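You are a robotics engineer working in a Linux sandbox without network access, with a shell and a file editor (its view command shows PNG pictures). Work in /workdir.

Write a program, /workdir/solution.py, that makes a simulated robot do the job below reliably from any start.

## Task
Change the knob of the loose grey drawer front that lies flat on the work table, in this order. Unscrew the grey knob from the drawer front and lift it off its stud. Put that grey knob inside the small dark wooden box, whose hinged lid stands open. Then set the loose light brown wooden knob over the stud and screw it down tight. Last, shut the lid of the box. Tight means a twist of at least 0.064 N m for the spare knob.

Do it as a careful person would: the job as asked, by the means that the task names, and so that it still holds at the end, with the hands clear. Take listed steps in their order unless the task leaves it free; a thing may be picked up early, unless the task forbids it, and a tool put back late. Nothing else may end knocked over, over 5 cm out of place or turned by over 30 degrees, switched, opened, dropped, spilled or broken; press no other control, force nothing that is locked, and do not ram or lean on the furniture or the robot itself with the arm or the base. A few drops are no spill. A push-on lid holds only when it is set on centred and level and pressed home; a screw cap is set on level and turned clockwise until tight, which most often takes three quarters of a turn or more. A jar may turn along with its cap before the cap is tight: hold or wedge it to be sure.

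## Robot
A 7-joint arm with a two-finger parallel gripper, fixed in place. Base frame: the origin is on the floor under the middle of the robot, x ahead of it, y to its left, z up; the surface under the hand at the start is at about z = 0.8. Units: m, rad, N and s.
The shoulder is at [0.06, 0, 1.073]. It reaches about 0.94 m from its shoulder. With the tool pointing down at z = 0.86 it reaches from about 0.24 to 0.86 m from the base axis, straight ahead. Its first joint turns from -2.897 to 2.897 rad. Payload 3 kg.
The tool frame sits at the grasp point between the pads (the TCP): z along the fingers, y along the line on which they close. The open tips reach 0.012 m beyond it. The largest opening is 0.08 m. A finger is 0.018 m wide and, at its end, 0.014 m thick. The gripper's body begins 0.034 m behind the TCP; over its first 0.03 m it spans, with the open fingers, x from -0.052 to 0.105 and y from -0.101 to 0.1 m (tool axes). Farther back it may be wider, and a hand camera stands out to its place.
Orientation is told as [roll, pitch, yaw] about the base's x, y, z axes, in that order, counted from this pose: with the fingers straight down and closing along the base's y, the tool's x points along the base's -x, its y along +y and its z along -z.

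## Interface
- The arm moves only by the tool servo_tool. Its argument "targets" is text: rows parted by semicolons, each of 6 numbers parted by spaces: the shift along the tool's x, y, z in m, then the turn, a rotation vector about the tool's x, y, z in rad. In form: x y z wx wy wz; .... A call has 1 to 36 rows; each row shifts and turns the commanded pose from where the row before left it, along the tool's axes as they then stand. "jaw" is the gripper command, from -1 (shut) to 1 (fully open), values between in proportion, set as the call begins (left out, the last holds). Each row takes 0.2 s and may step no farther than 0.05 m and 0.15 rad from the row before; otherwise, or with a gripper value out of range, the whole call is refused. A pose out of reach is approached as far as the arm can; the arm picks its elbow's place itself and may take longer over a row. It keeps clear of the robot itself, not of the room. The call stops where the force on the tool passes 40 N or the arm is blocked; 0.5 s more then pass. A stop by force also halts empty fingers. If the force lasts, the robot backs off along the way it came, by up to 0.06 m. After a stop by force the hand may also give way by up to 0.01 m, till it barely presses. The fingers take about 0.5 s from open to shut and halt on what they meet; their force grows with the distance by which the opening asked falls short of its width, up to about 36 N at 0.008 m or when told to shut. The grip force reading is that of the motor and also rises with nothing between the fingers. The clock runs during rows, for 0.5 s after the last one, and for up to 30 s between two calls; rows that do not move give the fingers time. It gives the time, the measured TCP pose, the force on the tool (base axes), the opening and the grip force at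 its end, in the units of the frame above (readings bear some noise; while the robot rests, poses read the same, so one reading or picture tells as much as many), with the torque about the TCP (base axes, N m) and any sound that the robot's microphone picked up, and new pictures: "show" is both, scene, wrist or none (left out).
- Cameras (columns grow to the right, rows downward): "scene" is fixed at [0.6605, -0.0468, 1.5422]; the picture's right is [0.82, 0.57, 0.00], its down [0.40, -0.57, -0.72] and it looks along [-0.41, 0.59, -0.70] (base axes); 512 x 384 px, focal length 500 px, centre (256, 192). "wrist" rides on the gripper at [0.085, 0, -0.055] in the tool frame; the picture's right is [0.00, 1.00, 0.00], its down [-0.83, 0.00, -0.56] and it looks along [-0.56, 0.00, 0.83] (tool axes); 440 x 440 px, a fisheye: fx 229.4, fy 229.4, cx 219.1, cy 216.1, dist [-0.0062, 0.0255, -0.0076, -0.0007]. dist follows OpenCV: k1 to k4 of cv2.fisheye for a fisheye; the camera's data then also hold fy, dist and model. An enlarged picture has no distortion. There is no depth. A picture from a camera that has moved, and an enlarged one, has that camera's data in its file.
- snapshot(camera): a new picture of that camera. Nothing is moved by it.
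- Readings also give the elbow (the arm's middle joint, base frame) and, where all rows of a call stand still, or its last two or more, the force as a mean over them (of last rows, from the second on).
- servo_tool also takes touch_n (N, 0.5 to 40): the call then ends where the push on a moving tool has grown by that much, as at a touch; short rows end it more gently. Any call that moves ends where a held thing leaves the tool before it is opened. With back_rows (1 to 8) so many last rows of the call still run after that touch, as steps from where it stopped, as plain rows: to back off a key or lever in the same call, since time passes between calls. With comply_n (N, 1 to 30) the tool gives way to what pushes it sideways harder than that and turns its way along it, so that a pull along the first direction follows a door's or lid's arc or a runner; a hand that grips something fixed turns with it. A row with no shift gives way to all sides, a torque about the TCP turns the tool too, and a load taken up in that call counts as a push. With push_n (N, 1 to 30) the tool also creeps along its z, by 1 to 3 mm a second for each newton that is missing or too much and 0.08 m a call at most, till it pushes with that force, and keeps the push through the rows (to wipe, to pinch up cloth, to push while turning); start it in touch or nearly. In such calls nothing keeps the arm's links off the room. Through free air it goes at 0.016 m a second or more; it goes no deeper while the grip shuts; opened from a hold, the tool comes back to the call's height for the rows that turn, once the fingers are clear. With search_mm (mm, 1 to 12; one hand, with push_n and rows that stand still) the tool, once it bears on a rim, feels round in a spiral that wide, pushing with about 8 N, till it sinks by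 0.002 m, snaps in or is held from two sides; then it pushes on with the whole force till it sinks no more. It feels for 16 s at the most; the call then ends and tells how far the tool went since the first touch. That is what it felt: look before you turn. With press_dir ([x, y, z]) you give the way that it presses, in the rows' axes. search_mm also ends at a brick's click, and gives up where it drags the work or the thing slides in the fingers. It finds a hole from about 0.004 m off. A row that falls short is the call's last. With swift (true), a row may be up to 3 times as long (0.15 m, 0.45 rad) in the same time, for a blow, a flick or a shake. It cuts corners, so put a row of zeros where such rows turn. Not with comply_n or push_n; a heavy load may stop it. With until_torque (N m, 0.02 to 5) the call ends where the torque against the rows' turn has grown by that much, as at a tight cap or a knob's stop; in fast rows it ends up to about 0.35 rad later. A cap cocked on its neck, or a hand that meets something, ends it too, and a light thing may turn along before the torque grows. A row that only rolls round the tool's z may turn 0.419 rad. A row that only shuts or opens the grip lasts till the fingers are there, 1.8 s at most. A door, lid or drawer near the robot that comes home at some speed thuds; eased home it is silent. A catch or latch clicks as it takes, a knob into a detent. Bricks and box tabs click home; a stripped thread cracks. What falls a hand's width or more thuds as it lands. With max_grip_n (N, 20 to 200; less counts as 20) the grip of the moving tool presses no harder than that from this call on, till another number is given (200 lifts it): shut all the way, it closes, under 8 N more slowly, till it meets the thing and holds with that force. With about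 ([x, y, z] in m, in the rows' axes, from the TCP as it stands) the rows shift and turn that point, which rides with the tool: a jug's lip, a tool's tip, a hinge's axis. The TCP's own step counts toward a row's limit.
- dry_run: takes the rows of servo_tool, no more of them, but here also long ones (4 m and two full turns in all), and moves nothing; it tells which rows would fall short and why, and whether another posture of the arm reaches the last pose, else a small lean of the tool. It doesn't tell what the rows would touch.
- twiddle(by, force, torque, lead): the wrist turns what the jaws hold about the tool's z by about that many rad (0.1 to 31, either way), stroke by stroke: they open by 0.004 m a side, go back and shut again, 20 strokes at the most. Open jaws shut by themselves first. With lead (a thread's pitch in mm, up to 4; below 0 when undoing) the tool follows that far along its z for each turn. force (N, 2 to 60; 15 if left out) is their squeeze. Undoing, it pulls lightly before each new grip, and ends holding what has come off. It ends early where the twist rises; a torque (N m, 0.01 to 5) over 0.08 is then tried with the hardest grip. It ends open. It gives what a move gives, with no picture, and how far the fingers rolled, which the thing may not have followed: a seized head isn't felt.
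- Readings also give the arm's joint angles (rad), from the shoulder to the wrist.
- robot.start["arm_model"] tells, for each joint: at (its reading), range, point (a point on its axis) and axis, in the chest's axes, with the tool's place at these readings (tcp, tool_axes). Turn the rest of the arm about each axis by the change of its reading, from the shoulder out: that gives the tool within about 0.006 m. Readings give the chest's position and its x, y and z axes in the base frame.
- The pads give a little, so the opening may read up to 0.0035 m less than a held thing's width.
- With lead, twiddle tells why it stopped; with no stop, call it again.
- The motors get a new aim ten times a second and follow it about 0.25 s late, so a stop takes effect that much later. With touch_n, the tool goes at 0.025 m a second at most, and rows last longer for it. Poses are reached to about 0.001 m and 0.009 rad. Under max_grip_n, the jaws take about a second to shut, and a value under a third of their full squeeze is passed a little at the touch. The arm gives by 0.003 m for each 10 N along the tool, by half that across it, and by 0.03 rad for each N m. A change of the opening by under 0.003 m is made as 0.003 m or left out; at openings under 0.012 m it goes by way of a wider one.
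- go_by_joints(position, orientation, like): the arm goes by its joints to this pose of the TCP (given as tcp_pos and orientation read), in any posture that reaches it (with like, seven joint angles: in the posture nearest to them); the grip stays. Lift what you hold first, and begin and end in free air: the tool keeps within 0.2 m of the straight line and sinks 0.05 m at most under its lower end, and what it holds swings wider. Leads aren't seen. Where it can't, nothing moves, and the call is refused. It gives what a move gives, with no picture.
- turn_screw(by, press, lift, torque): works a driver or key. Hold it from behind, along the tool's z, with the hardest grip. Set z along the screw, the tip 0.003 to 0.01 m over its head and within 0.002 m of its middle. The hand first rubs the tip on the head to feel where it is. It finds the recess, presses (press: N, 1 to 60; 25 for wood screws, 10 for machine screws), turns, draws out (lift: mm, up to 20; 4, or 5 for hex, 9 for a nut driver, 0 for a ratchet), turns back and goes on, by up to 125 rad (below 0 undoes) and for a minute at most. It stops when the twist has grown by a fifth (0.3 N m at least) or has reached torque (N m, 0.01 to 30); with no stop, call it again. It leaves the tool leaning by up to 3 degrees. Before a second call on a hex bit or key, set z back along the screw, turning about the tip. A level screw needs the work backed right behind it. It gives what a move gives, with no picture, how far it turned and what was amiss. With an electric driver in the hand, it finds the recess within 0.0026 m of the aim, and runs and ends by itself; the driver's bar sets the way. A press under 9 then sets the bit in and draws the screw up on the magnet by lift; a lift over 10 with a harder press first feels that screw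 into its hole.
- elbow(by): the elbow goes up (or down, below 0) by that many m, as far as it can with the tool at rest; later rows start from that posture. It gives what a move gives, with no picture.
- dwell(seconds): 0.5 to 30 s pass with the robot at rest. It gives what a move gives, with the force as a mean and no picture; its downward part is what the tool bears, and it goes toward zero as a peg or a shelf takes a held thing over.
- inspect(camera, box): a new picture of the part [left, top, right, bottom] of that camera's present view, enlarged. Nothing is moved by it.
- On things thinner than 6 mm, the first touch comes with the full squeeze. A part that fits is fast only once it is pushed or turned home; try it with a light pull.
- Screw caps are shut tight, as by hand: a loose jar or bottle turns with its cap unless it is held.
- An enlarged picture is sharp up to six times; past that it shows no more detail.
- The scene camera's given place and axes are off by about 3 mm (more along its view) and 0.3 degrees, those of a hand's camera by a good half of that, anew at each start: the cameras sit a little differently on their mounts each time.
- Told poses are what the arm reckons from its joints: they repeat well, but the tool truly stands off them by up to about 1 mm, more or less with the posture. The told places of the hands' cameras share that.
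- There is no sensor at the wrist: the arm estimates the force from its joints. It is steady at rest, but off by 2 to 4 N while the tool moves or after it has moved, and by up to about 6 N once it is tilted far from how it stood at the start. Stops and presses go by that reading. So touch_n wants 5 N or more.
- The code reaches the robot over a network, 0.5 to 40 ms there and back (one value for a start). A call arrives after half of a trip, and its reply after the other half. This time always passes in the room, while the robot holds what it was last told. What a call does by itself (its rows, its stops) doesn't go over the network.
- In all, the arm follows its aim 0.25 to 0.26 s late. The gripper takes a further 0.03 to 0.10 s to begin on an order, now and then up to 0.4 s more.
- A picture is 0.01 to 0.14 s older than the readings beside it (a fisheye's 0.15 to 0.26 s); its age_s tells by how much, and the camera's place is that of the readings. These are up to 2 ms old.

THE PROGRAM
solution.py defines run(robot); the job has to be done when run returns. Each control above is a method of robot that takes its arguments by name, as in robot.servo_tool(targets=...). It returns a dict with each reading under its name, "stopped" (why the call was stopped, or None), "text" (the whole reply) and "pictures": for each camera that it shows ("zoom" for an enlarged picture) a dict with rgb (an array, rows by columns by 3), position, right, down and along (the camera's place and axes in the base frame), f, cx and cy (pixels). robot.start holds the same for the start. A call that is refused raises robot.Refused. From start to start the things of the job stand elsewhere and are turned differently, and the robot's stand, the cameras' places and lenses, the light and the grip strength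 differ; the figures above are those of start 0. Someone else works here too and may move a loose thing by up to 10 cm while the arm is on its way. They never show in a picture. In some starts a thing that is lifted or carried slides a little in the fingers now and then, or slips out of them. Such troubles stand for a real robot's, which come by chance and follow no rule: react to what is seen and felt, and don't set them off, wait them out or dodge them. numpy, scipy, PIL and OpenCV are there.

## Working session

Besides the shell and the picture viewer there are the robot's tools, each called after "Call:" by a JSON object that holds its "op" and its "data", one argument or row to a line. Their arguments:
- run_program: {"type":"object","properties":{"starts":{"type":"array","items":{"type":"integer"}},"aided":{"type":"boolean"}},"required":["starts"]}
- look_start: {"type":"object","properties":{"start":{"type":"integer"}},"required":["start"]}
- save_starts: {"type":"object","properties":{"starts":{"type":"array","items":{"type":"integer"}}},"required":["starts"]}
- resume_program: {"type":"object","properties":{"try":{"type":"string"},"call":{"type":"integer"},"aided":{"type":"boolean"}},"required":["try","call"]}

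Start 0 reads:
t: 0.0
tcp_pos: [0.1661, 0.4822, 1.1745]
orientation: [0.0, 0.0, -0.002]
contact_force: [0.0, 0.0, 0.0]
torque: [0.0, 0.0, 0.0]
gripper_width: 0.08
gripper_force: 0.0
joint angles: [1.335, -0.215, 0.017, 2.042, 0.003, 1.312, 1.353]
elbow: [0.0619, 0.0129, 1.3989]
chest position: [0.0001, 0.0, 1.0729]
chest axes: [[1.0, -0.0002, 0.0], [0.0002, 1.0, 0.0], [0.0, 0.0, 1.0]]
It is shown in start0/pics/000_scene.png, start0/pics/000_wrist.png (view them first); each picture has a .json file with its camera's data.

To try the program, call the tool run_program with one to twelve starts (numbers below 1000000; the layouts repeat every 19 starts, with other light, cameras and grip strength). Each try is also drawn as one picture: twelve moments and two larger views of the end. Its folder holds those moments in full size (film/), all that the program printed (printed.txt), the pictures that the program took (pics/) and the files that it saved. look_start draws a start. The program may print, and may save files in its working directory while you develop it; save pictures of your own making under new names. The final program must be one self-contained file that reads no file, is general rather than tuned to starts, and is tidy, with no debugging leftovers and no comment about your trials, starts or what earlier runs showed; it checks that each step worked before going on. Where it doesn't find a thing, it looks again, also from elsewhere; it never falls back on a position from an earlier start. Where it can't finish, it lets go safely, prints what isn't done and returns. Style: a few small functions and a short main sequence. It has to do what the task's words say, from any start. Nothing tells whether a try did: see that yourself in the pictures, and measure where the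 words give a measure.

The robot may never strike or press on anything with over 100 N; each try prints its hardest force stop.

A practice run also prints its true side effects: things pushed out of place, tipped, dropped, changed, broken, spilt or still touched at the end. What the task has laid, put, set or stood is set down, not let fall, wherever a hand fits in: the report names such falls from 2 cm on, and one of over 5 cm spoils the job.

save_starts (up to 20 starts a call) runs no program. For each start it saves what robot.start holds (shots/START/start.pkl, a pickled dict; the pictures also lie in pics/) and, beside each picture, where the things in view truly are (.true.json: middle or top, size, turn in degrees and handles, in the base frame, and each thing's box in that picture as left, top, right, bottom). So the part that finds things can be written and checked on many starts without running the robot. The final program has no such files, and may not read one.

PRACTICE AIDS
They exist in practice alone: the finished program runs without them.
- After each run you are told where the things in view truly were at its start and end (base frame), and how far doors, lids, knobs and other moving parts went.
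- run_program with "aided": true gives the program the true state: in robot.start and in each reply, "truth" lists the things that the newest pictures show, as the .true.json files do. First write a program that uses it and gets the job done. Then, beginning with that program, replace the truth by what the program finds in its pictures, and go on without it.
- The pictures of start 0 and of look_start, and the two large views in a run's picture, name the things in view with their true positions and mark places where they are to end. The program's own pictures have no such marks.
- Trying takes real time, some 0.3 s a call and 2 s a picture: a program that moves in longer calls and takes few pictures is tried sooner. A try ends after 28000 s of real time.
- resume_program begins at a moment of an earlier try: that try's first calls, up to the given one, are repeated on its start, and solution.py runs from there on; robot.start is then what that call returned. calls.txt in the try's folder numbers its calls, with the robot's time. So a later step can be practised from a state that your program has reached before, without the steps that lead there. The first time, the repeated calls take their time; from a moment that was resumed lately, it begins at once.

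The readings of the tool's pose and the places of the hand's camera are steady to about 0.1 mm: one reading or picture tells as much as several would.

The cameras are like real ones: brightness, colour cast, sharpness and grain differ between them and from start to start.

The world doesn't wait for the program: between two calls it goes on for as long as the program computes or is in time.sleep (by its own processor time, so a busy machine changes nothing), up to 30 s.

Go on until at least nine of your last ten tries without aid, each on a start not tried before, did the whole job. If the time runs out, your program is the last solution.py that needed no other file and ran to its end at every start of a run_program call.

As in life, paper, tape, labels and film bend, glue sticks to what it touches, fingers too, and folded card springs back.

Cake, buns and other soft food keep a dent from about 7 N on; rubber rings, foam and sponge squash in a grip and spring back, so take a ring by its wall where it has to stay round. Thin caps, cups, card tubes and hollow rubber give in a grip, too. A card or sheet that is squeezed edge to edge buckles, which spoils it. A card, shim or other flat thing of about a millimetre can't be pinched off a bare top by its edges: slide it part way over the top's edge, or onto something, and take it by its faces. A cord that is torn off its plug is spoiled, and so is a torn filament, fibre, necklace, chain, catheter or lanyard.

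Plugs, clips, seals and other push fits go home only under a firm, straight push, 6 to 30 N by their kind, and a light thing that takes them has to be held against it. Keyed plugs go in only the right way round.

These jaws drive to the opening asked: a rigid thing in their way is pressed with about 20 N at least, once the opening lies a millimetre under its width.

```bash
cd /workdir; ls -laR . | head -50; cat start0/pics/*.json; nproc; free -g; python3 -c "import cv2, numpy, scipy; print(cv2.__version__, numpy.__version__, scipy.__version__)"
```

```text
.:
total 16
drwxr-xr-x  4 agent agent 4096 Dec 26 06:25 .
drwxr-xr-x 22 root  root  4096 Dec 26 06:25 ..
drwxr-xr-x  2 agent agent 4096 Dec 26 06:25 pics
drwxr-xr-x  3 agent agent 4096 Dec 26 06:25 start0

./pics:
total 8
drwxr-xr-x 2 agent agent 4096 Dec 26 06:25 .
drwxr-xr-x 4 agent agent 4096 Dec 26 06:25 ..

./start0:
total 12
drwxr-xr-x 3 agent agent 4096 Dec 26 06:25 .
drwxr-xr-x 4 agent agent 4096 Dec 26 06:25 ..
drwxr-xr-x 2 agent agent 4096 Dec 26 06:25 pics

./start0/pics:
total 596
drwxr-xr-x 2 agent agent   4096 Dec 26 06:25 .
drwxr-xr-x 3 agent agent   4096 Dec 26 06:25 ..
-rw-r--r-- 1 agent agent    198 Jan  1  1970 000_scene.json
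-rw-r--r-- 1 agent agent 306728 Jan  1  1970 000_scene.png
-rw-r--r-- 1 agent agent    271 Jan  1  1970 000_wrist.json
-rw-r--r-- 1 agent agent 283697 Jan  1  1970 000_wrist.png
{"position": [0.6605, -0.0468, 1.5422], "right": [0.8205, 0.5716, 0.0], "down": [0.3986, -0.5722, -0.7168], "along": [-0.4097, 0.5881, -0.6973], "f": 500.3, "cx": 256.0, "cy": 192.0, "age_s": 0.072}{"position": [0.0799, 0.4811, 1.2307], "right": [0.0004, 1.0, 0.0008], "down": [0.8272, -0.0008, 0.562], "along": [0.562, 0.0004, -0.8272], "f": 229.4, "cx": 219.1, "cy": 216.1, "fy": 229.4, "dist": [-0.0062, 0.0255, -0.0076, -0.0007], "model": "fisheye", "age_s": 0.169}2
               total        used        free      shared  buff/cache   available
Mem:               3           0           3           0           0           3
Swap:              0           0           0
4.12.0 2.3.5 1.16.1
```

View /workdir/start0/pics/000_scene.png

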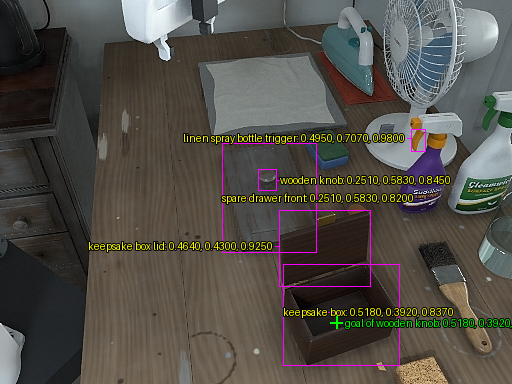

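View /workdir/start0/pics/000_wrist.png

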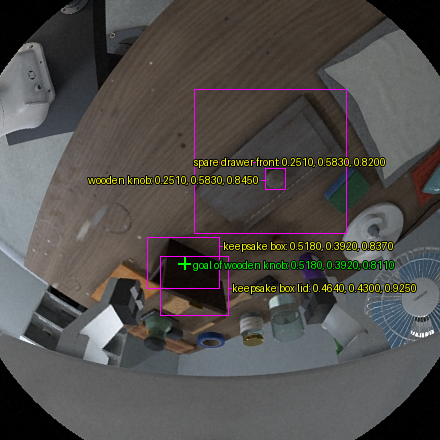

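Call:
{"op": "save_starts", "data": {
  "starts": [0,1,2,3,4,5,6,7,8,9,10,11,12,13,14,15,16,17,18]
}}

```text
shots/0: start.pkl, pics/000_scene.true.json, pics/000_wrist.true.json
shots/1: start.pkl, pics/000_scene.true.json, pics/000_wrist.true.json
shots/2: start.pkl, pics/000_scene.true.json, pics/000_wrist.true.json
shots/3: start.pkl, pics/000_scene.true.json, pics/000_wrist.true.json
shots/4: start.pkl, pics/000_scene.true.json, pics/000_wrist.true.json
shots/5: start.pkl, pics/000_scene.true.json, pics/000_wrist.true.json
shots/6: start.pkl, pics/000_scene.true.json, pics/000_wrist.true.json
shots/7: start.pkl, pics/000_scene.true.json, pics/000_wrist.true.json
shots/8: start.pkl, pics/000_scene.true.json, pics/000_wrist.true.json
shots/9: start.pkl, pics/000_scene.true.json, pics/000_wrist.true.json
shots/10: start.pkl, pics/000_scene.true.json, pics/000_wrist.true.json
shots/11: start.pkl, pics/000_scene.true.json, pics/000_wrist.true.json
shots/12: start.pkl, pics/000_scene.true.json, pics/000_wrist.true.json
shots/13: start.pkl, pics/000_scene.true.json, pics/000_wrist.true.json
shots/14: start.pkl, pics/000_scene.true.json, pics/000_wrist.true.json
shots/15: start.pkl, pics/000_scene.true.json, pics/000_wrist.true.json
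shots/16: start.pkl, pics/000_scene.true.json, pics/000_wrist.true.json
shots/17: start.pkl, pics/000_scene.true.json, pics/000_wrist.true.json
shots/18: start.pkl, pics/000_scene.true.json, pics/000_wrist.true.json
```

```bash
cd /workdir; ls -R shots/0; cat shots/0/pics/*.true.json; echo; python3 -c "
import pickle
d=pickle.load(open('shots/0/start.pkl','rb'))
for k,v in d.items():
    if k=='pictures':
        for c,p in v.items():
            print(c,{a:(b if a!='rgb' else b.shape) for a,b in p.items()})
    else: print(k,repr(v))
"; pip list 2>/dev/null
```

```text
shots/0:
pics
start.pkl

shots/0/pics:
000_scene.json
000_scene.png
000_scene.true.json
000_wrist.json
000_wrist.png
000_wrist.true.json
{"time_s": 0.0, "things": [{"name": "spare drawer front", "centre": [0.251, 0.583, 0.82], "size": [0.285, 0.151, 0.039], "yaw": 135.0, "tilt": 0, "foot_top_z": [0.8, 0.839], "box": [222, 143, 316, 252]}, {"name": "wooden knob", "centre": [0.251, 0.583, 0.845], "size": [0.036, 0.035, 0.035], "yaw": 135.0, "tilt": 0, "foot_top_z": [0.827, 0.862], "handles": [[0.251, 0.583, 0.853]], "box": [258, 169, 276, 190]}, {"name": "keepsake box", "centre": [0.518, 0.392, 0.837], "size": [0.15, 0.1, 0.075], "yaw": 55.0, "tilt": 0, "foot_top_z": [0.8, 0.875], "box": [283, 264, 399, 365]}, {"name": "keepsake box lid", "centre": [0.464, 0.43, 0.925], "handles": [[0.456, 0.435, 0.983]], "moves": "turns", "axis": [-0.58, -0.82, 0.0], "pivot": [0.476, 0.421, 0.875], "now": 100.0, "shut_open": [0.0, 100.0], "box": [279, 210, 370, 286]}, {"name": "linen spray bottle trigger", "centre": [0.495, 0.707, 0.98], "handles": [[0.49, 0.702, 0.975]], "moves": "turns", "axis": [0.71, -0.71, 0.0], "pivot": [0.498, 0.709, 1.003], "now": -0.0, "shut_open": [0.0, 20.0], "box": [411, 129, 425, 151]}]}{"time_s":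 0.0, "things": [{"name": "spare drawer front", "centre": [0.251, 0.583, 0.82], "size": [0.285, 0.151, 0.039], "yaw": 135.0, "tilt": 0, "foot_top_z": [0.8, 0.839], "box": [194, 89, 346, 233]}, {"name": "wooden knob", "centre": [0.251, 0.583, 0.845], "size": [0.036, 0.035, 0.035], "yaw": 135.0, "tilt": 0, "foot_top_z": [0.827, 0.862], "handles": [[0.251, 0.583, 0.853]], "box": [265, 168, 285, 189]}, {"name": "keepsake box", "centre": [0.518, 0.392, 0.837], "size": [0.15, 0.1, 0.075], "yaw": 55.0, "tilt": 0, "foot_top_z": [0.8, 0.875], "box": [147, 237, 219, 288]}, {"name": "keepsake box lid", "centre": [0.464, 0.43, 0.925], "handles": [[0.456, 0.435, 0.983]], "moves": "turns", "axis": [-0.58, -0.82, 0.0], "pivot": [0.476, 0.421, 0.875], "now": 100.0, "shut_open": [0.0, 100.0], "box": [160, 256, 228, 315]}, {"name": "linen spray bottle trigger", "centre": [0.495, 0.707, 0.98], "handles": [[0.49, 0.702, 0.975]], "moves": "turns", "axis": [0.71, -0.71, 0.0], "pivot": [0.498, 0.709, 1.003], "now": -0.0, "shut_open": [0.0, 20.0]}]}
stopped None
text 't: 0.0\ntcp_pos: [0.1661, 0.4822, 1.1745]\norientation: [0.0, 0.0, -0.002]\ncontact_force: [0.0, 0.0, 0.0]\ntorque: [0.0, 0.0, 0.0]\ngripper_width: 0.08\ngripper_force: 0.0\njoint angles: [1.335, -0.215, 0.017, 2.042, 0.003, 1.312, 1.353]\nelbow: [0.0619, 0.0129, 1.3989]\nchest position: [0.0001, 0.0, 1.0729]\nchest axes: [[1.0, -0.0002, 0.0], [0.0002, 1.0, 0.0], [0.0, 0.0, 1.0]]'
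t 0.0
tcp_pos [0.1661, 0.4822, 1.1745]
orientation [0.0, 0.0, -0.002]
contact_force [0.0, 0.0, 0.0]
torque [0.0, 0.0, 0.0]
gripper_width 0.08
gripper_force 0.0
joint angles [1.335, -0.215, 0.017, 2.042, 0.003, 1.312, 1.353]
elbow [0.0619, 0.0129, 1.3989]
chest position [0.0001, 0.0, 1.0729]
chest axes [[1.0, -0.0002, 0.0], [0.0002, 1.0, 0.0], [0.0, 0.0, 1.0]]
scene {'position': array([ 0.6605, -0.0468,  1.5422]), 'right': array([0.8205, 0.5716, 0.    ]), 'down': array([ 0.3986, -0.5722, -0.7168]), 'along': array([-0.4097,  0.5881, -0.6973]), 'f': 500.3, 'cx': 256.0, 'cy': 192.0, 'age_s': 0.072, 'rgb': (384, 512, 3)}
wrist {'position': array([0.0799, 0.4811, 1.2307]), 'right': array([4.e-04, 1.e+00, 8.e-04]), 'down': array([ 8.272e-01, -8.000e-04,  5.620e-01]), 'along': array([ 5.620e-01,  4.000e-04, -8.272e-01]), 'f': 229.4, 'cx': 219.1, 'cy': 216.1, 'fy': 229.4, 'dist': array([-0.0062,  0.0255, -0.0076, -0.0007]), 'model': 'fisheye', 'age_s': 0.169, 'rgb': (440, 440, 3)}
arm_model {'at': [1.33448, -0.21485, 0.01833, 2.04273, 0.00384, 1.31301, 1.35211], 'range': [[-2.86234, 2.86234], [-1.72788, 1.72788], [-2.86234, 2.86234], [0.10472, 3.03687], [-2.86234, 2.86234], [-0.57596, 3.12414], [-3.64774, 2.07694]], 'point': [[0.06, 0.0, 0.0], [0.06, 0.0, 0.0], [0.0442, -0.0655, 0.3087], [0.0616, 0.0132, 0.3263], [0.1467, 0.3962, 0.3085], [0.1467, 0.3962, 0.3085], [0.1659, 0.4822, 0.2015]], 'axis': [[0.0, 0.0, 1.0], [-0.9722, 0.2341, 0.0], [-0.0499, -0.2073, 0.977], [-0.9762, 0.2167, -0.0039], [0.2106, 0.9439, -0.2543], [-0.976, 0.2177, -0.0002], [0.0003, 0.0006, -1.0]], 'slides': [False, False, False, False, False, False, False], 'tcp': [0.166, 0.4822, 0.1015], 'tool_axes': [[-1.0, 0.0007, -0.0003], [0.0007, 1.0, 0.0006], [0.0003, 0.0006, -1.0]]}
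```

```bash
cd /workdir; cat > summ.py <<'E'
import pickle, json, numpy as np, cv2, sys
for s in range(19):
    d=pickle.load(open(f'shots/{s}/start.pkl','rb'))
    print('==',s,d['tcp_pos'],d['orientation'],d['chest position'],np.round(d['pictures']['scene']['position'],2),np.round(d['pictures']['scene']['along'],2),d['pictures']['scene']['f'])
    seen={}
    for c in ('scene','wrist'):
        for t in json.load(open(f'shots/{s}/pics/000_{c}.true.json'))['things']:
            seen.setdefault(t['name'],[t,[]])
            if 'box' in t: seen[t['name']][1].append(c)
    for n,(t,c) in seen.items():
        print('   ',n,{k:v for k,v in t.items() if k not in('name','box','moves','tilt')},c)
E
python3 summ.py; python3 -c "
import cv2,numpy as np
for g in range(4):
    ims=[]
    for s in range(g*6,min(19,g*6+6)):
        ims.append(cv2.imread(f'shots/{s}/pics/000_scene.png'))
    while len(ims)<6: ims.append(np.zeros_like(ims[0]))
    cv2.imwrite(f'pics/sc{g}.png',np.vstack([np.hstack(ims[:3]),np.hstack(ims[3:])]))
"
```

```text
== 0 [0.1661, 0.4822, 1.1745] [0.0, 0.0, -0.002] [0.0001, 0.0, 1.0729] [ 0.66 -0.05  1.54] [-0.41  0.59 -0.7 ] 500.3
    spare drawer front {'centre': [0.251, 0.583, 0.82], 'size': [0.285, 0.151, 0.039], 'yaw': 135.0, 'foot_top_z': [0.8, 0.839]} ['scene', 'wrist']
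    wooden knob {'centre': [0.251, 0.583, 0.845], 'size': [0.036, 0.035, 0.035], 'yaw': 135.0, 'foot_top_z': [0.827, 0.862], 'handles': [[0.251, 0.583, 0.853]]} ['scene', 'wrist']
    keepsake box {'centre': [0.518, 0.392, 0.837], 'size': [0.15, 0.1, 0.075], 'yaw': 55.0, 'foot_top_z': [0.8, 0.875]} ['scene', 'wrist']
    keepsake box lid {'centre': [0.464, 0.43, 0.925], 'handles': [[0.456, 0.435, 0.983]], 'axis': [-0.58, -0.82, 0.0], 'pivot': [0.476, 0.421, 0.875], 'now': 100.0, 'shut_open': [0.0, 100.0]} ['scene', 'wrist']
    linen spray bottle trigger {'centre': [0.495, 0.707, 0.98], 'handles': [[0.49, 0.702, 0.975]], 'axis': [0.71, -0.71, 0.0], 'pivot': [0.498, 0.709, 1.003], 'now': -0.0, 'shut_open': [0.0, 20.0]} ['scene']
== 1 [0.0784, 0.4411, 1.173] [0.0, 0.0, 0.0] [0.0, 0.0002, 1.0731] [0.86 0.93 1.44] [-0.68 -0.48 -0.55] 496.6
    spare drawer front {'centre': [0.251, 0.654, 0.82], 'size': [0.285, 0.151, 0.039], 'yaw': 135.0, 'foot_top_z': [0.8, 0.839]} ['scene', 'wrist']
    wooden knob {'centre': [0.251, 0.654, 0.845], 'size': [0.036, 0.035, 0.035], 'yaw': 135.0, 'foot_top_z': [0.827, 0.862], 'handles': [[0.251, 0.654, 0.853]]} ['scene', 'wrist']
    keepsake box {'centre': [0.539, 0.495, 0.837], 'size': [0.15, 0.1, 0.075], 'yaw': 125.0, 'foot_top_z': [0.8, 0.875]} ['scene', 'wrist']
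    keepsake box lid {'centre': [0.485, 0.457, 0.925], 'handles': [[0.476, 0.452, 0.983]], 'axis': [0.57, -0.82, 0.0], 'pivot': [0.497, 0.466, 0.875], 'now': 100.0, 'shut_open': [0.0, 100.0]} ['scene', 'wrist']
== 2 [0.4482, 0.164, 1.2159] [0.0, 0.0, 0.0] [0.0, -0.0, 1.0731] [0.96 0.7  1.48] [-0.75 -0.32 -0.58] 507.6
    spare drawer front {'centre': [0.216, 0.619, 0.82], 'size': [0.285, 0.151, 0.039], 'yaw': 135.0, 'foot_top_z': [0.8, 0.839]} ['scene', 'wrist']
    wooden knob {'centre': [0.216, 0.619, 0.845], 'size': [0.036, 0.035, 0.035], 'yaw': 135.0, 'foot_top_z': [0.827, 0.862], 'handles': [[0.216, 0.619, 0.853]]} ['scene', 'wrist']
    keepsake box {'centre': [0.444, 0.496, 0.837], 'size': [0.15, 0.1, 0.075], 'yaw': 172.0, 'foot_top_z': [0.8, 0.875]} ['scene', 'wrist']
    keepsake box lid {'centre': [0.435, 0.431, 0.925], 'handles': [[0.433, 0.421, 0.983]], 'axis': [0.99, -0.14, 0.0], 'pivot': [0.437, 0.446, 0.875], 'now': 100.0, 'shut_open': [0.0, 100.0]} ['scene', 'wrist']
    wood chip {'centre': [0.482, 0.268, 0.802], 'size': [0.017, 0.01, 0.004], 'yaw': 62.0, 'foot_top_z': [0.8, 0.804]} ['scene']
    pine offcut {'centre': [0.626, 0.202, 0.809], 'size': [0.26, 0.14, 0.019], 'yaw': 135.0, 'foot_top_z': [0.8, 0.819]} ['scene', 'wrist']
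== 3 [0.3512, 0.3578, 1.2139] [0.0, 0.0, 0.0] [-0.0001, -0.0001, 1.073] [-0.32  0.61  1.57] [ 0.75 -0.17 -0.64] 487.9
    spare drawer front {'centre': [0.251, 0.654, 0.82], 'size': [0.285, 0.151, 0.039], 'yaw': 135.0, 'foot_top_z': [0.8, 0.839]} ['scene', 'wrist']
    wooden knob {'centre': [0.251, 0.654, 0.845], 'size': [0.036, 0.035, 0.035], 'yaw': 135.0, 'foot_top_z': [0.827, 0.862], 'handles': [[0.251, 0.654, 0.853]]} ['scene', 'wrist']
    keepsake box {'centre': [0.437, 0.417, 0.837], 'size': [0.15, 0.1, 0.075], 'yaw': -41.0, 'foot_top_z': [0.8, 0.875]} ['scene', 'wrist']
    keepsake box lid {'centre': [0.48, 0.467, 0.925], 'handles': [[0.487, 0.475, 0.983]], 'axis': [-0.76, 0.65, 0.0], 'pivot': [0.47, 0.456, 0.875], 'now': 100.0, 'shut_open': [0.0, 100.0]} ['scene', 'wrist']
== 4 [0.1221, 0.4699, 1.2166] [0.0, 0.0, 0.0] [0.0002, -0.0001, 1.0731] [0.6  0.91 1.67] [-0.29 -0.52 -0.8 ] 418.0
    spare drawer front {'centre': [0.322, 0.654, 0.82], 'size': [0.285, 0.151, 0.039], 'yaw': 135.0, 'foot_top_z': [0.8, 0.839]} ['scene', 'wrist']
    wooden knob {'centre': [0.322, 0.654, 0.845], 'size': [0.036, 0.035, 0.035], 'yaw': 135.0, 'foot_top_z': [0.827, 0.862], 'handles': [[0.322, 0.654, 0.853]]} ['scene', 'wrist']
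    keepsake box {'centre': [0.443, 0.409, 0.837], 'size': [0.15, 0.1, 0.075], 'yaw': -111.0, 'foot_top_z': [0.8, 0.875]} ['scene', 'wrist']
    keepsake box lid {'centre': [0.505, 0.386, 0.925], 'handles': [[0.515, 0.383, 0.983]], 'axis': [0.35, 0.94, 0.0], 'pivot': [0.491, 0.391, 0.875], 'now': 100.0, 'shut_open': [0.0, 100.0]} ['scene', 'wrist']
== 5 [0.1645, 0.4507, 1.2091] [0.002, 0.0, -0.002] [0.0001, -0.0001, 1.073] [0.56 0.11 1.67] [-0.29  0.48 -0.83] 513.0
    spare drawer front {'centre': [0.251, 0.654, 0.82], 'size': [0.285, 0.151, 0.039], 'yaw': 135.0, 'foot_top_z': [0.8, 0.839]} ['scene', 'wrist']
    wooden knob {'centre': [0.251, 0.654, 0.845], 'size': [0.036, 0.035, 0.035], 'yaw': 135.0, 'foot_top_z': [0.827, 0.862], 'handles': [[0.251, 0.654, 0.853]]} ['scene', 'wrist']
    keepsake box {'centre': [0.505, 0.493, 0.837], 'size': [0.15, 0.1, 0.075], 'yaw': 173.0, 'foot_top_z': [0.8, 0.875]} ['scene', 'wrist']
    keepsake box lid {'centre': [0.497, 0.428, 0.925], 'handles': [[0.496, 0.418, 0.983]], 'axis': [0.99, -0.12, 0.0], 'pivot': [0.499, 0.443, 0.875], 'now': 100.0, 'shut_open': [0.0, 100.0]} ['scene', 'wrist']
== 6 [-0.0175, 0.3945, 1.1759] [0.0, 0.0, 0.0] [-0.0001, -0.0001, 1.0728] [-0.21  0.76  1.62] [ 0.63 -0.26 -0.73] 475.0
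    spare drawer front {'centre': [0.251, 0.654, 0.82], 'size': [0.285, 0.151, 0.039], 'yaw': 135.0, 'foot_top_z': [0.8, 0.839]} ['scene', 'wrist']
    wooden knob {'centre': [0.251, 0.654, 0.845], 'size': [0.036, 0.035, 0.035], 'yaw': 135.0, 'foot_top_z': [0.827, 0.862], 'handles': [[0.251, 0.654, 0.853]]} ['scene', 'wrist']
    keepsake box {'centre': [0.528, 0.564, 0.837], 'size': [0.15, 0.1, 0.075], 'yaw': 101.0, 'foot_top_z': [0.8, 0.875]} ['scene', 'wrist']
    keepsake box lid {'centre': [0.463, 0.552, 0.925], 'handles': [[0.453, 0.55, 0.983]], 'axis': [0.18, -0.98, 0.0], 'pivot': [0.477, 0.555, 0.875], 'now': 100.0, 'shut_open': [0.0, 100.0]} ['scene', 'wrist']
== 7 [0.4988, -0.0891, 1.1666] [0.0, 0.002, 0.0] [0.0001, 0.0001, 1.0731] [0.14 0.91 1.84] [ 0.3  -0.67 -0.68] 527.5
    spare drawer front {'centre': [0.59, 0.285, 0.82], 'size': [0.285, 0.151, 0.039], 'yaw': 90.0, 'foot_top_z': [0.8, 0.839]} ['scene', 'wrist']
    wooden knob {'centre': [0.59, 0.285, 0.845], 'size': [0.036, 0.035, 0.035], 'yaw': 90.0, 'foot_top_z': [0.827, 0.862], 'handles': [[0.59, 0.285, 0.853]]} ['scene', 'wrist']
    keepsake box {'centre': [0.558, -0.059, 0.837], 'size': [0.15, 0.1, 0.075], 'yaw': -100.0, 'foot_top_z': [0.8, 0.875]} ['scene', 'wrist']
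    keepsake box lid {'centre': [0.623, -0.07, 0.925], 'handles': [[0.633, -0.072, 0.983]], 'axis': [0.17, 0.99, 0.0], 'pivot': [0.608, -0.068, 0.875], 'now': 100.0, 'shut_open': [0.0, 100.0]} ['scene', 'wrist']
    pine offcut {'centre': [0.585, -0.3, 0.809], 'size': [0.26, 0.14, 0.019], 'yaw': 90.0, 'foot_top_z': [0.8, 0.819]} ['scene', 'wrist']
    sanding block {'centre': [0.74, -0.19, 0.815], 'size': [0.11, 0.062, 0.03], 'yaw': 95.0, 'foot_top_z': [0.8, 0.83]} ['scene', 'wrist']
== 8 [0.1568, 0.4256, 1.1889] [-0.002, 0.0, -0.003] [0.0001, -0.0001, 1.0729] [0.61 0.01 1.66] [-0.4   0.49 -0.77] 527.5
    spare drawer front {'centre': [0.251, 0.654, 0.82], 'size': [0.285, 0.151, 0.039], 'yaw': 135.0, 'foot_top_z': [0.8, 0.839]} ['scene', 'wrist']
    wooden knob {'centre': [0.251, 0.654, 0.845], 'size': [0.036, 0.035, 0.035], 'yaw': 135.0, 'foot_top_z': [0.827, 0.862], 'handles': [[0.251, 0.654, 0.853]]} ['scene', 'wrist']
    keepsake box {'centre': [0.395, 0.379, 0.837], 'size': [0.15, 0.1, 0.075], 'yaw': -155.0, 'foot_top_z': [0.8, 0.875]} ['scene', 'wrist']
    keepsake box lid {'centre': [0.423, 0.319, 0.925], 'handles': [[0.427, 0.31, 0.983]], 'axis': [0.9, 0.43, 0.0], 'pivot': [0.416, 0.333, 0.875], 'now': 100.0, 'shut_open': [0.0, 100.0]} ['scene', 'wrist']
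== 9 [0.4745, 0.0698, 1.1596] [0.0, 0.0, 0.0] [0.0, 0.0001, 1.0729] [-0.01  1.07  1.48] [ 0.46 -0.64 -0.61] 389.8
    spare drawer front {'centre': [0.322, 0.654, 0.82], 'size': [0.285, 0.151, 0.039], 'yaw': 135.0, 'foot_top_z': [0.8, 0.839]} ['scene', 'wrist']
    wooden knob {'centre': [0.322, 0.654, 0.845], 'size': [0.036, 0.035, 0.035], 'yaw': 135.0, 'foot_top_z': [0.827, 0.862], 'handles': [[0.322, 0.654, 0.853]]} ['scene', 'wrist']
    keepsake box {'centre': [0.468, 0.434, 0.837], 'size': [0.15, 0.1, 0.075], 'yaw': -75.0, 'foot_top_z': [0.8, 0.875]} ['scene', 'wrist']
    keepsake box lid {'centre': [0.532, 0.451, 0.925], 'handles': [[0.542, 0.454, 0.983]], 'axis': [-0.26, 0.97, 0.0], 'pivot': [0.517, 0.447, 0.875], 'now': 100.0, 'shut_open': [0.0, 100.0]} ['scene', 'wrist']
== 10 [0.4786, 0.1394, 1.1925] [0.0, 0.0, 0.0] [0.0, 0.0, 1.0729] [0.41 0.98 1.67] [-0.12 -0.61 -0.78] 369.7
    spare drawer front {'centre': [0.286, 0.619, 0.82], 'size': [0.285, 0.151, 0.039], 'yaw': 135.0, 'foot_top_z': [0.8, 0.839]} ['scene', 'wrist']
    wooden knob {'centre': [0.286, 0.619, 0.845], 'size': [0.036, 0.035, 0.035], 'yaw': 135.0, 'foot_top_z': [0.827, 0.862], 'handles': [[0.286, 0.619, 0.853]]} ['scene', 'wrist']
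    keepsake box {'centre': [0.389, 0.375, 0.837], 'size': [0.15, 0.1, 0.075], 'yaw': 122.0, 'foot_top_z': [0.8, 0.875]} ['scene', 'wrist']
    keepsake box lid {'centre': [0.333, 0.339, 0.925], 'handles': [[0.325, 0.334, 0.983]], 'axis': [0.54, -0.84, 0.0], 'pivot': [0.346, 0.347, 0.875], 'now': 100.0, 'shut_open': [0.0, 100.0]} ['scene', 'wrist']
    pine offcut {'centre': [0.697, 0.202, 0.809], 'size': [0.26, 0.14, 0.019], 'yaw': 135.0, 'foot_top_z': [0.8, 0.819]} ['scene', 'wrist']
== 11 [0.046, 0.5363, 1.167] [0.0, 0.0, 0.0] [0.0003, 0.0, 1.0731] [0.93 0.75 1.45] [-0.72 -0.4  -0.58] 490.6
    spare drawer front {'centre': [0.286, 0.548, 0.82], 'size': [0.285, 0.151, 0.039], 'yaw': 135.0, 'foot_top_z': [0.8, 0.839]} ['scene', 'wrist']
    wooden knob {'centre': [0.286, 0.548, 0.845], 'size': [0.036, 0.035, 0.035], 'yaw': 135.0, 'foot_top_z': [0.827, 0.862], 'handles': [[0.286, 0.548, 0.853]]} ['scene', 'wrist']
    keepsake box {'centre': [0.54, 0.412, 0.837], 'size': [0.15, 0.1, 0.075], 'yaw': -152.0, 'foot_top_z': [0.8, 0.875]} ['scene', 'wrist']
    keepsake box lid {'centre': [0.571, 0.354, 0.925], 'handles': [[0.576, 0.345, 0.983]], 'axis': [0.88, 0.48, 0.0], 'pivot': [0.564, 0.367, 0.875], 'now': 100.0, 'shut_open': [0.0, 100.0]} ['scene', 'wrist']
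== 12 [0.1121, 0.3566, 1.2211] [-0.002, -0.002, -0.002] [-0.0001, 0.0001, 1.0731] [ 0.67 -0.09  1.56] [-0.41  0.58 -0.7 ] 476.7
    spare drawer front {'centre': [0.322, 0.654, 0.82], 'size': [0.285, 0.151, 0.039], 'yaw': 135.0, 'foot_top_z': [0.8, 0.839]} ['scene', 'wrist']
    wooden knob {'centre': [0.322, 0.654, 0.845], 'size': [0.036, 0.035, 0.035], 'yaw': 135.0, 'foot_top_z': [0.827, 0.862], 'handles': [[0.322, 0.654, 0.853]]} ['scene', 'wrist']
    keepsake box {'centre': [0.482, 0.349, 0.837], 'size': [0.15, 0.1, 0.075], 'yaw': 103.0, 'foot_top_z': [0.8, 0.875]} ['scene', 'wrist']
    keepsake box lid {'centre': [0.418, 0.334, 0.925], 'handles': [[0.408, 0.332, 0.983]], 'axis': [0.23, -0.97, 0.0], 'pivot': [0.433, 0.337, 0.875], 'now': 100.0, 'shut_open': [0.0, 100.0]} ['scene', 'wrist']
== 13 [0.3006, 0.3807, 1.1185] [0.0, -0.002, 0.0] [-0.0001, 0.0001, 1.073] [0.69 0.78 1.66] [-0.44 -0.35 -0.83] 527.5
    spare drawer front {'centre': [0.287, 0.619, 0.82], 'size': [0.285, 0.151, 0.039], 'yaw': 135.0, 'foot_top_z': [0.8, 0.839]} ['scene', 'wrist']
    wooden knob {'centre': [0.287, 0.619, 0.845], 'size': [0.036, 0.035, 0.035], 'yaw': 135.0, 'foot_top_z': [0.827, 0.862], 'handles': [[0.287, 0.619, 0.853]]} ['scene', 'wrist']
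    keepsake box {'centre': [0.514, 0.469, 0.837], 'size': [0.15, 0.1, 0.075], 'yaw': 67.0, 'foot_top_z': [0.8, 0.875]} ['scene', 'wrist']
    keepsake box lid {'centre': [0.453, 0.495, 0.925], 'handles': [[0.444, 0.498, 0.983]], 'axis': [-0.39, -0.92, 0.0], 'pivot': [0.467, 0.489, 0.875], 'now': 100.0, 'shut_open': [0.0, 100.0]} ['scene', 'wrist']
    wood chip {'centre': [0.553, 0.268, 0.802], 'size': [0.017, 0.01, 0.004], 'yaw': 62.0, 'foot_top_z': [0.8, 0.804]} ['scene']
    spare knob {'centre': [0.474, 0.658, 0.817], 'size': [0.036, 0.035, 0.035], 'yaw': 45.0, 'foot_top_z': [0.8, 0.835], 'handles': [[0.474, 0.658, 0.826]]} ['scene', 'wrist']
    linen spray bottle trigger {'centre': [0.53, 0.742, 0.98], 'handles': [[0.525, 0.737, 0.975]], 'axis': [0.71, -0.71, 0.0], 'pivot': [0.533, 0.745, 1.003], 'now': -0.0, 'shut_open': [0.0, 20.0]} ['wrist']
== 14 [0.378, 0.0728, 1.1482] [0.002, -0.002, -0.002] [-0.0, 0.0, 1.073] [0.54 1.05 1.6 ] [-0.2  -0.65 -0.74] 481.3
    spare drawer front {'centre': [0.287, 0.619, 0.82], 'size': [0.285, 0.151, 0.039], 'yaw': 135.0, 'foot_top_z': [0.8, 0.839]} ['scene', 'wrist']
    wooden knob {'centre': [0.287, 0.619, 0.845], 'size': [0.036, 0.035, 0.035], 'yaw': 135.0, 'foot_top_z': [0.827, 0.862], 'handles': [[0.287, 0.619, 0.853]]} ['scene', 'wrist']
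    keepsake box {'centre': [0.51, 0.462, 0.837], 'size': [0.15, 0.1, 0.075], 'yaw': -25.0, 'foot_top_z': [0.8, 0.875]} ['scene', 'wrist']
    keepsake box lid {'centre': [0.538, 0.522, 0.925], 'handles': [[0.542, 0.531, 0.983]], 'axis': [-0.91, 0.42, 0.0], 'pivot': [0.531, 0.508, 0.875], 'now': 100.0, 'shut_open': [0.0, 100.0]} ['scene', 'wrist']
== 15 [0.3478, 0.3712, 1.157] [0.0, 0.0, 0.0] [0.0001, 0.0, 1.0731] [-0.21  0.41  1.61] [ 0.71  0.07 -0.7 ] 473.9
    spare drawer front {'centre': [0.251, 0.583, 0.82], 'size': [0.285, 0.151, 0.039], 'yaw': 135.0, 'foot_top_z': [0.8, 0.839]} ['scene', 'wrist']
    wooden knob {'centre': [0.251, 0.583, 0.845], 'size': [0.036, 0.035, 0.035], 'yaw': 135.0, 'foot_top_z': [0.827, 0.862], 'handles': [[0.251, 0.583, 0.853]]} ['scene', 'wrist']
    keepsake box {'centre': [0.475, 0.475, 0.837], 'size': [0.15, 0.1, 0.075], 'yaw': -119.0, 'foot_top_z': [0.8, 0.875]} ['scene', 'wrist']
    keepsake box lid {'centre': [0.533, 0.443, 0.925], 'handles': [[0.542, 0.439, 0.983]], 'axis': [0.48, 0.88, 0.0], 'pivot': [0.52, 0.451, 0.875], 'now': 100.0, 'shut_open': [0.0, 100.0]} ['scene', 'wrist']
    linen spray bottle trigger {'centre': [0.495, 0.707, 0.98], 'handles': [[0.49, 0.702, 0.975]], 'axis': [0.71, -0.71, 0.0], 'pivot': [0.498, 0.709, 1.003], 'now': -0.0, 'shut_open': [0.0, 20.0]} ['scene', 'wrist']
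    spare knob {'centre': [0.439, 0.622, 0.817], 'size': [0.036, 0.035, 0.035], 'yaw': 45.0, 'foot_top_z': [0.8, 0.835], 'handles': [[0.439, 0.622, 0.826]]} ['scene', 'wrist']
== 16 [0.3692, 0.3152, 1.1511] [0.0, -0.002, 0.0] [-0.0, 0.0001, 1.073] [-0.23  0.54  1.63] [ 0.71 -0.12 -0.69] 466.6
    spare drawer front {'centre': [0.287, 0.619, 0.82], 'size': [0.285, 0.151, 0.039], 'yaw': 135.0, 'foot_top_z': [0.8, 0.839]} ['scene', 'wrist']
    wooden knob {'centre': [0.287, 0.619, 0.845], 'size': [0.036, 0.035, 0.035], 'yaw': 135.0, 'foot_top_z': [0.827, 0.862], 'handles': [[0.287, 0.619, 0.853]]} ['scene', 'wrist']
    keepsake box {'centre': [0.503, 0.363, 0.837], 'size': [0.15, 0.1, 0.075], 'yaw': -120.0, 'foot_top_z': [0.8, 0.875]} ['scene', 'wrist']
    keepsake box lid {'centre': [0.56, 0.329, 0.925], 'handles': [[0.569, 0.324, 0.983]], 'axis': [0.5, 0.86, 0.0], 'pivot': [0.547, 0.337, 0.875], 'now': 100.0, 'shut_open': [0.0, 100.0]} ['scene', 'wrist']
== 17 [0.1079, 0.5191, 1.1389] [0.0, 0.0, 0.0] [-0.0001, -0.0001, 1.073] [0.73 0.95 1.54] [-0.5  -0.58 -0.64] 448.4
    spare drawer front {'centre': [0.286, 0.619, 0.82], 'size': [0.285, 0.151, 0.039], 'yaw': 135.0, 'foot_top_z': [0.8, 0.839]} ['scene', 'wrist']
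    wooden knob {'centre': [0.286, 0.619, 0.845], 'size': [0.036, 0.035, 0.035], 'yaw': 135.0, 'foot_top_z': [0.827, 0.862], 'handles': [[0.286, 0.619, 0.853]]} ['scene', 'wrist']
    keepsake box {'centre': [0.498, 0.368, 0.837], 'size': [0.15, 0.1, 0.075], 'yaw': 127.0, 'foot_top_z': [0.8, 0.875]} ['scene', 'wrist']
    keepsake box lid {'centre': [0.445, 0.328, 0.925], 'handles': [[0.437, 0.322, 0.983]], 'axis': [0.6, -0.8, 0.0], 'pivot': [0.457, 0.337, 0.875], 'now': 100.0, 'shut_open': [0.0, 100.0]} ['scene', 'wrist']
== 18 [0.282, 0.3973, 1.1435] [0.0, 0.0, 0.0] [-0.0001, -0.0, 1.073] [0.62 0.94 1.68] [-0.33 -0.5  -0.8 ] 449.0
    spare drawer front {'centre': [0.287, 0.689, 0.82], 'size': [0.285, 0.151, 0.039], 'yaw': 135.0, 'foot_top_z': [0.8, 0.839]} ['scene', 'wrist']
    wooden knob {'centre': [0.287, 0.689, 0.845], 'size': [0.036, 0.035, 0.035], 'yaw': 135.0, 'foot_top_z': [0.827, 0.862], 'handles': [[0.287, 0.689, 0.853]]} ['scene', 'wrist']
    keepsake box {'centre': [0.539, 0.502, 0.837], 'size': [0.15, 0.1, 0.075], 'yaw': 117.0, 'foot_top_z': [0.8, 0.875]} ['scene', 'wrist']
    keepsake box lid {'centre': [0.48, 0.472, 0.925], 'handles': [[0.471, 0.467, 0.983]], 'axis': [0.46, -0.89, 0.0], 'pivot': [0.494, 0.479, 0.875], 'now': 100.0, 'shut_open': [0.0, 100.0]} ['scene', 'wrist']
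```

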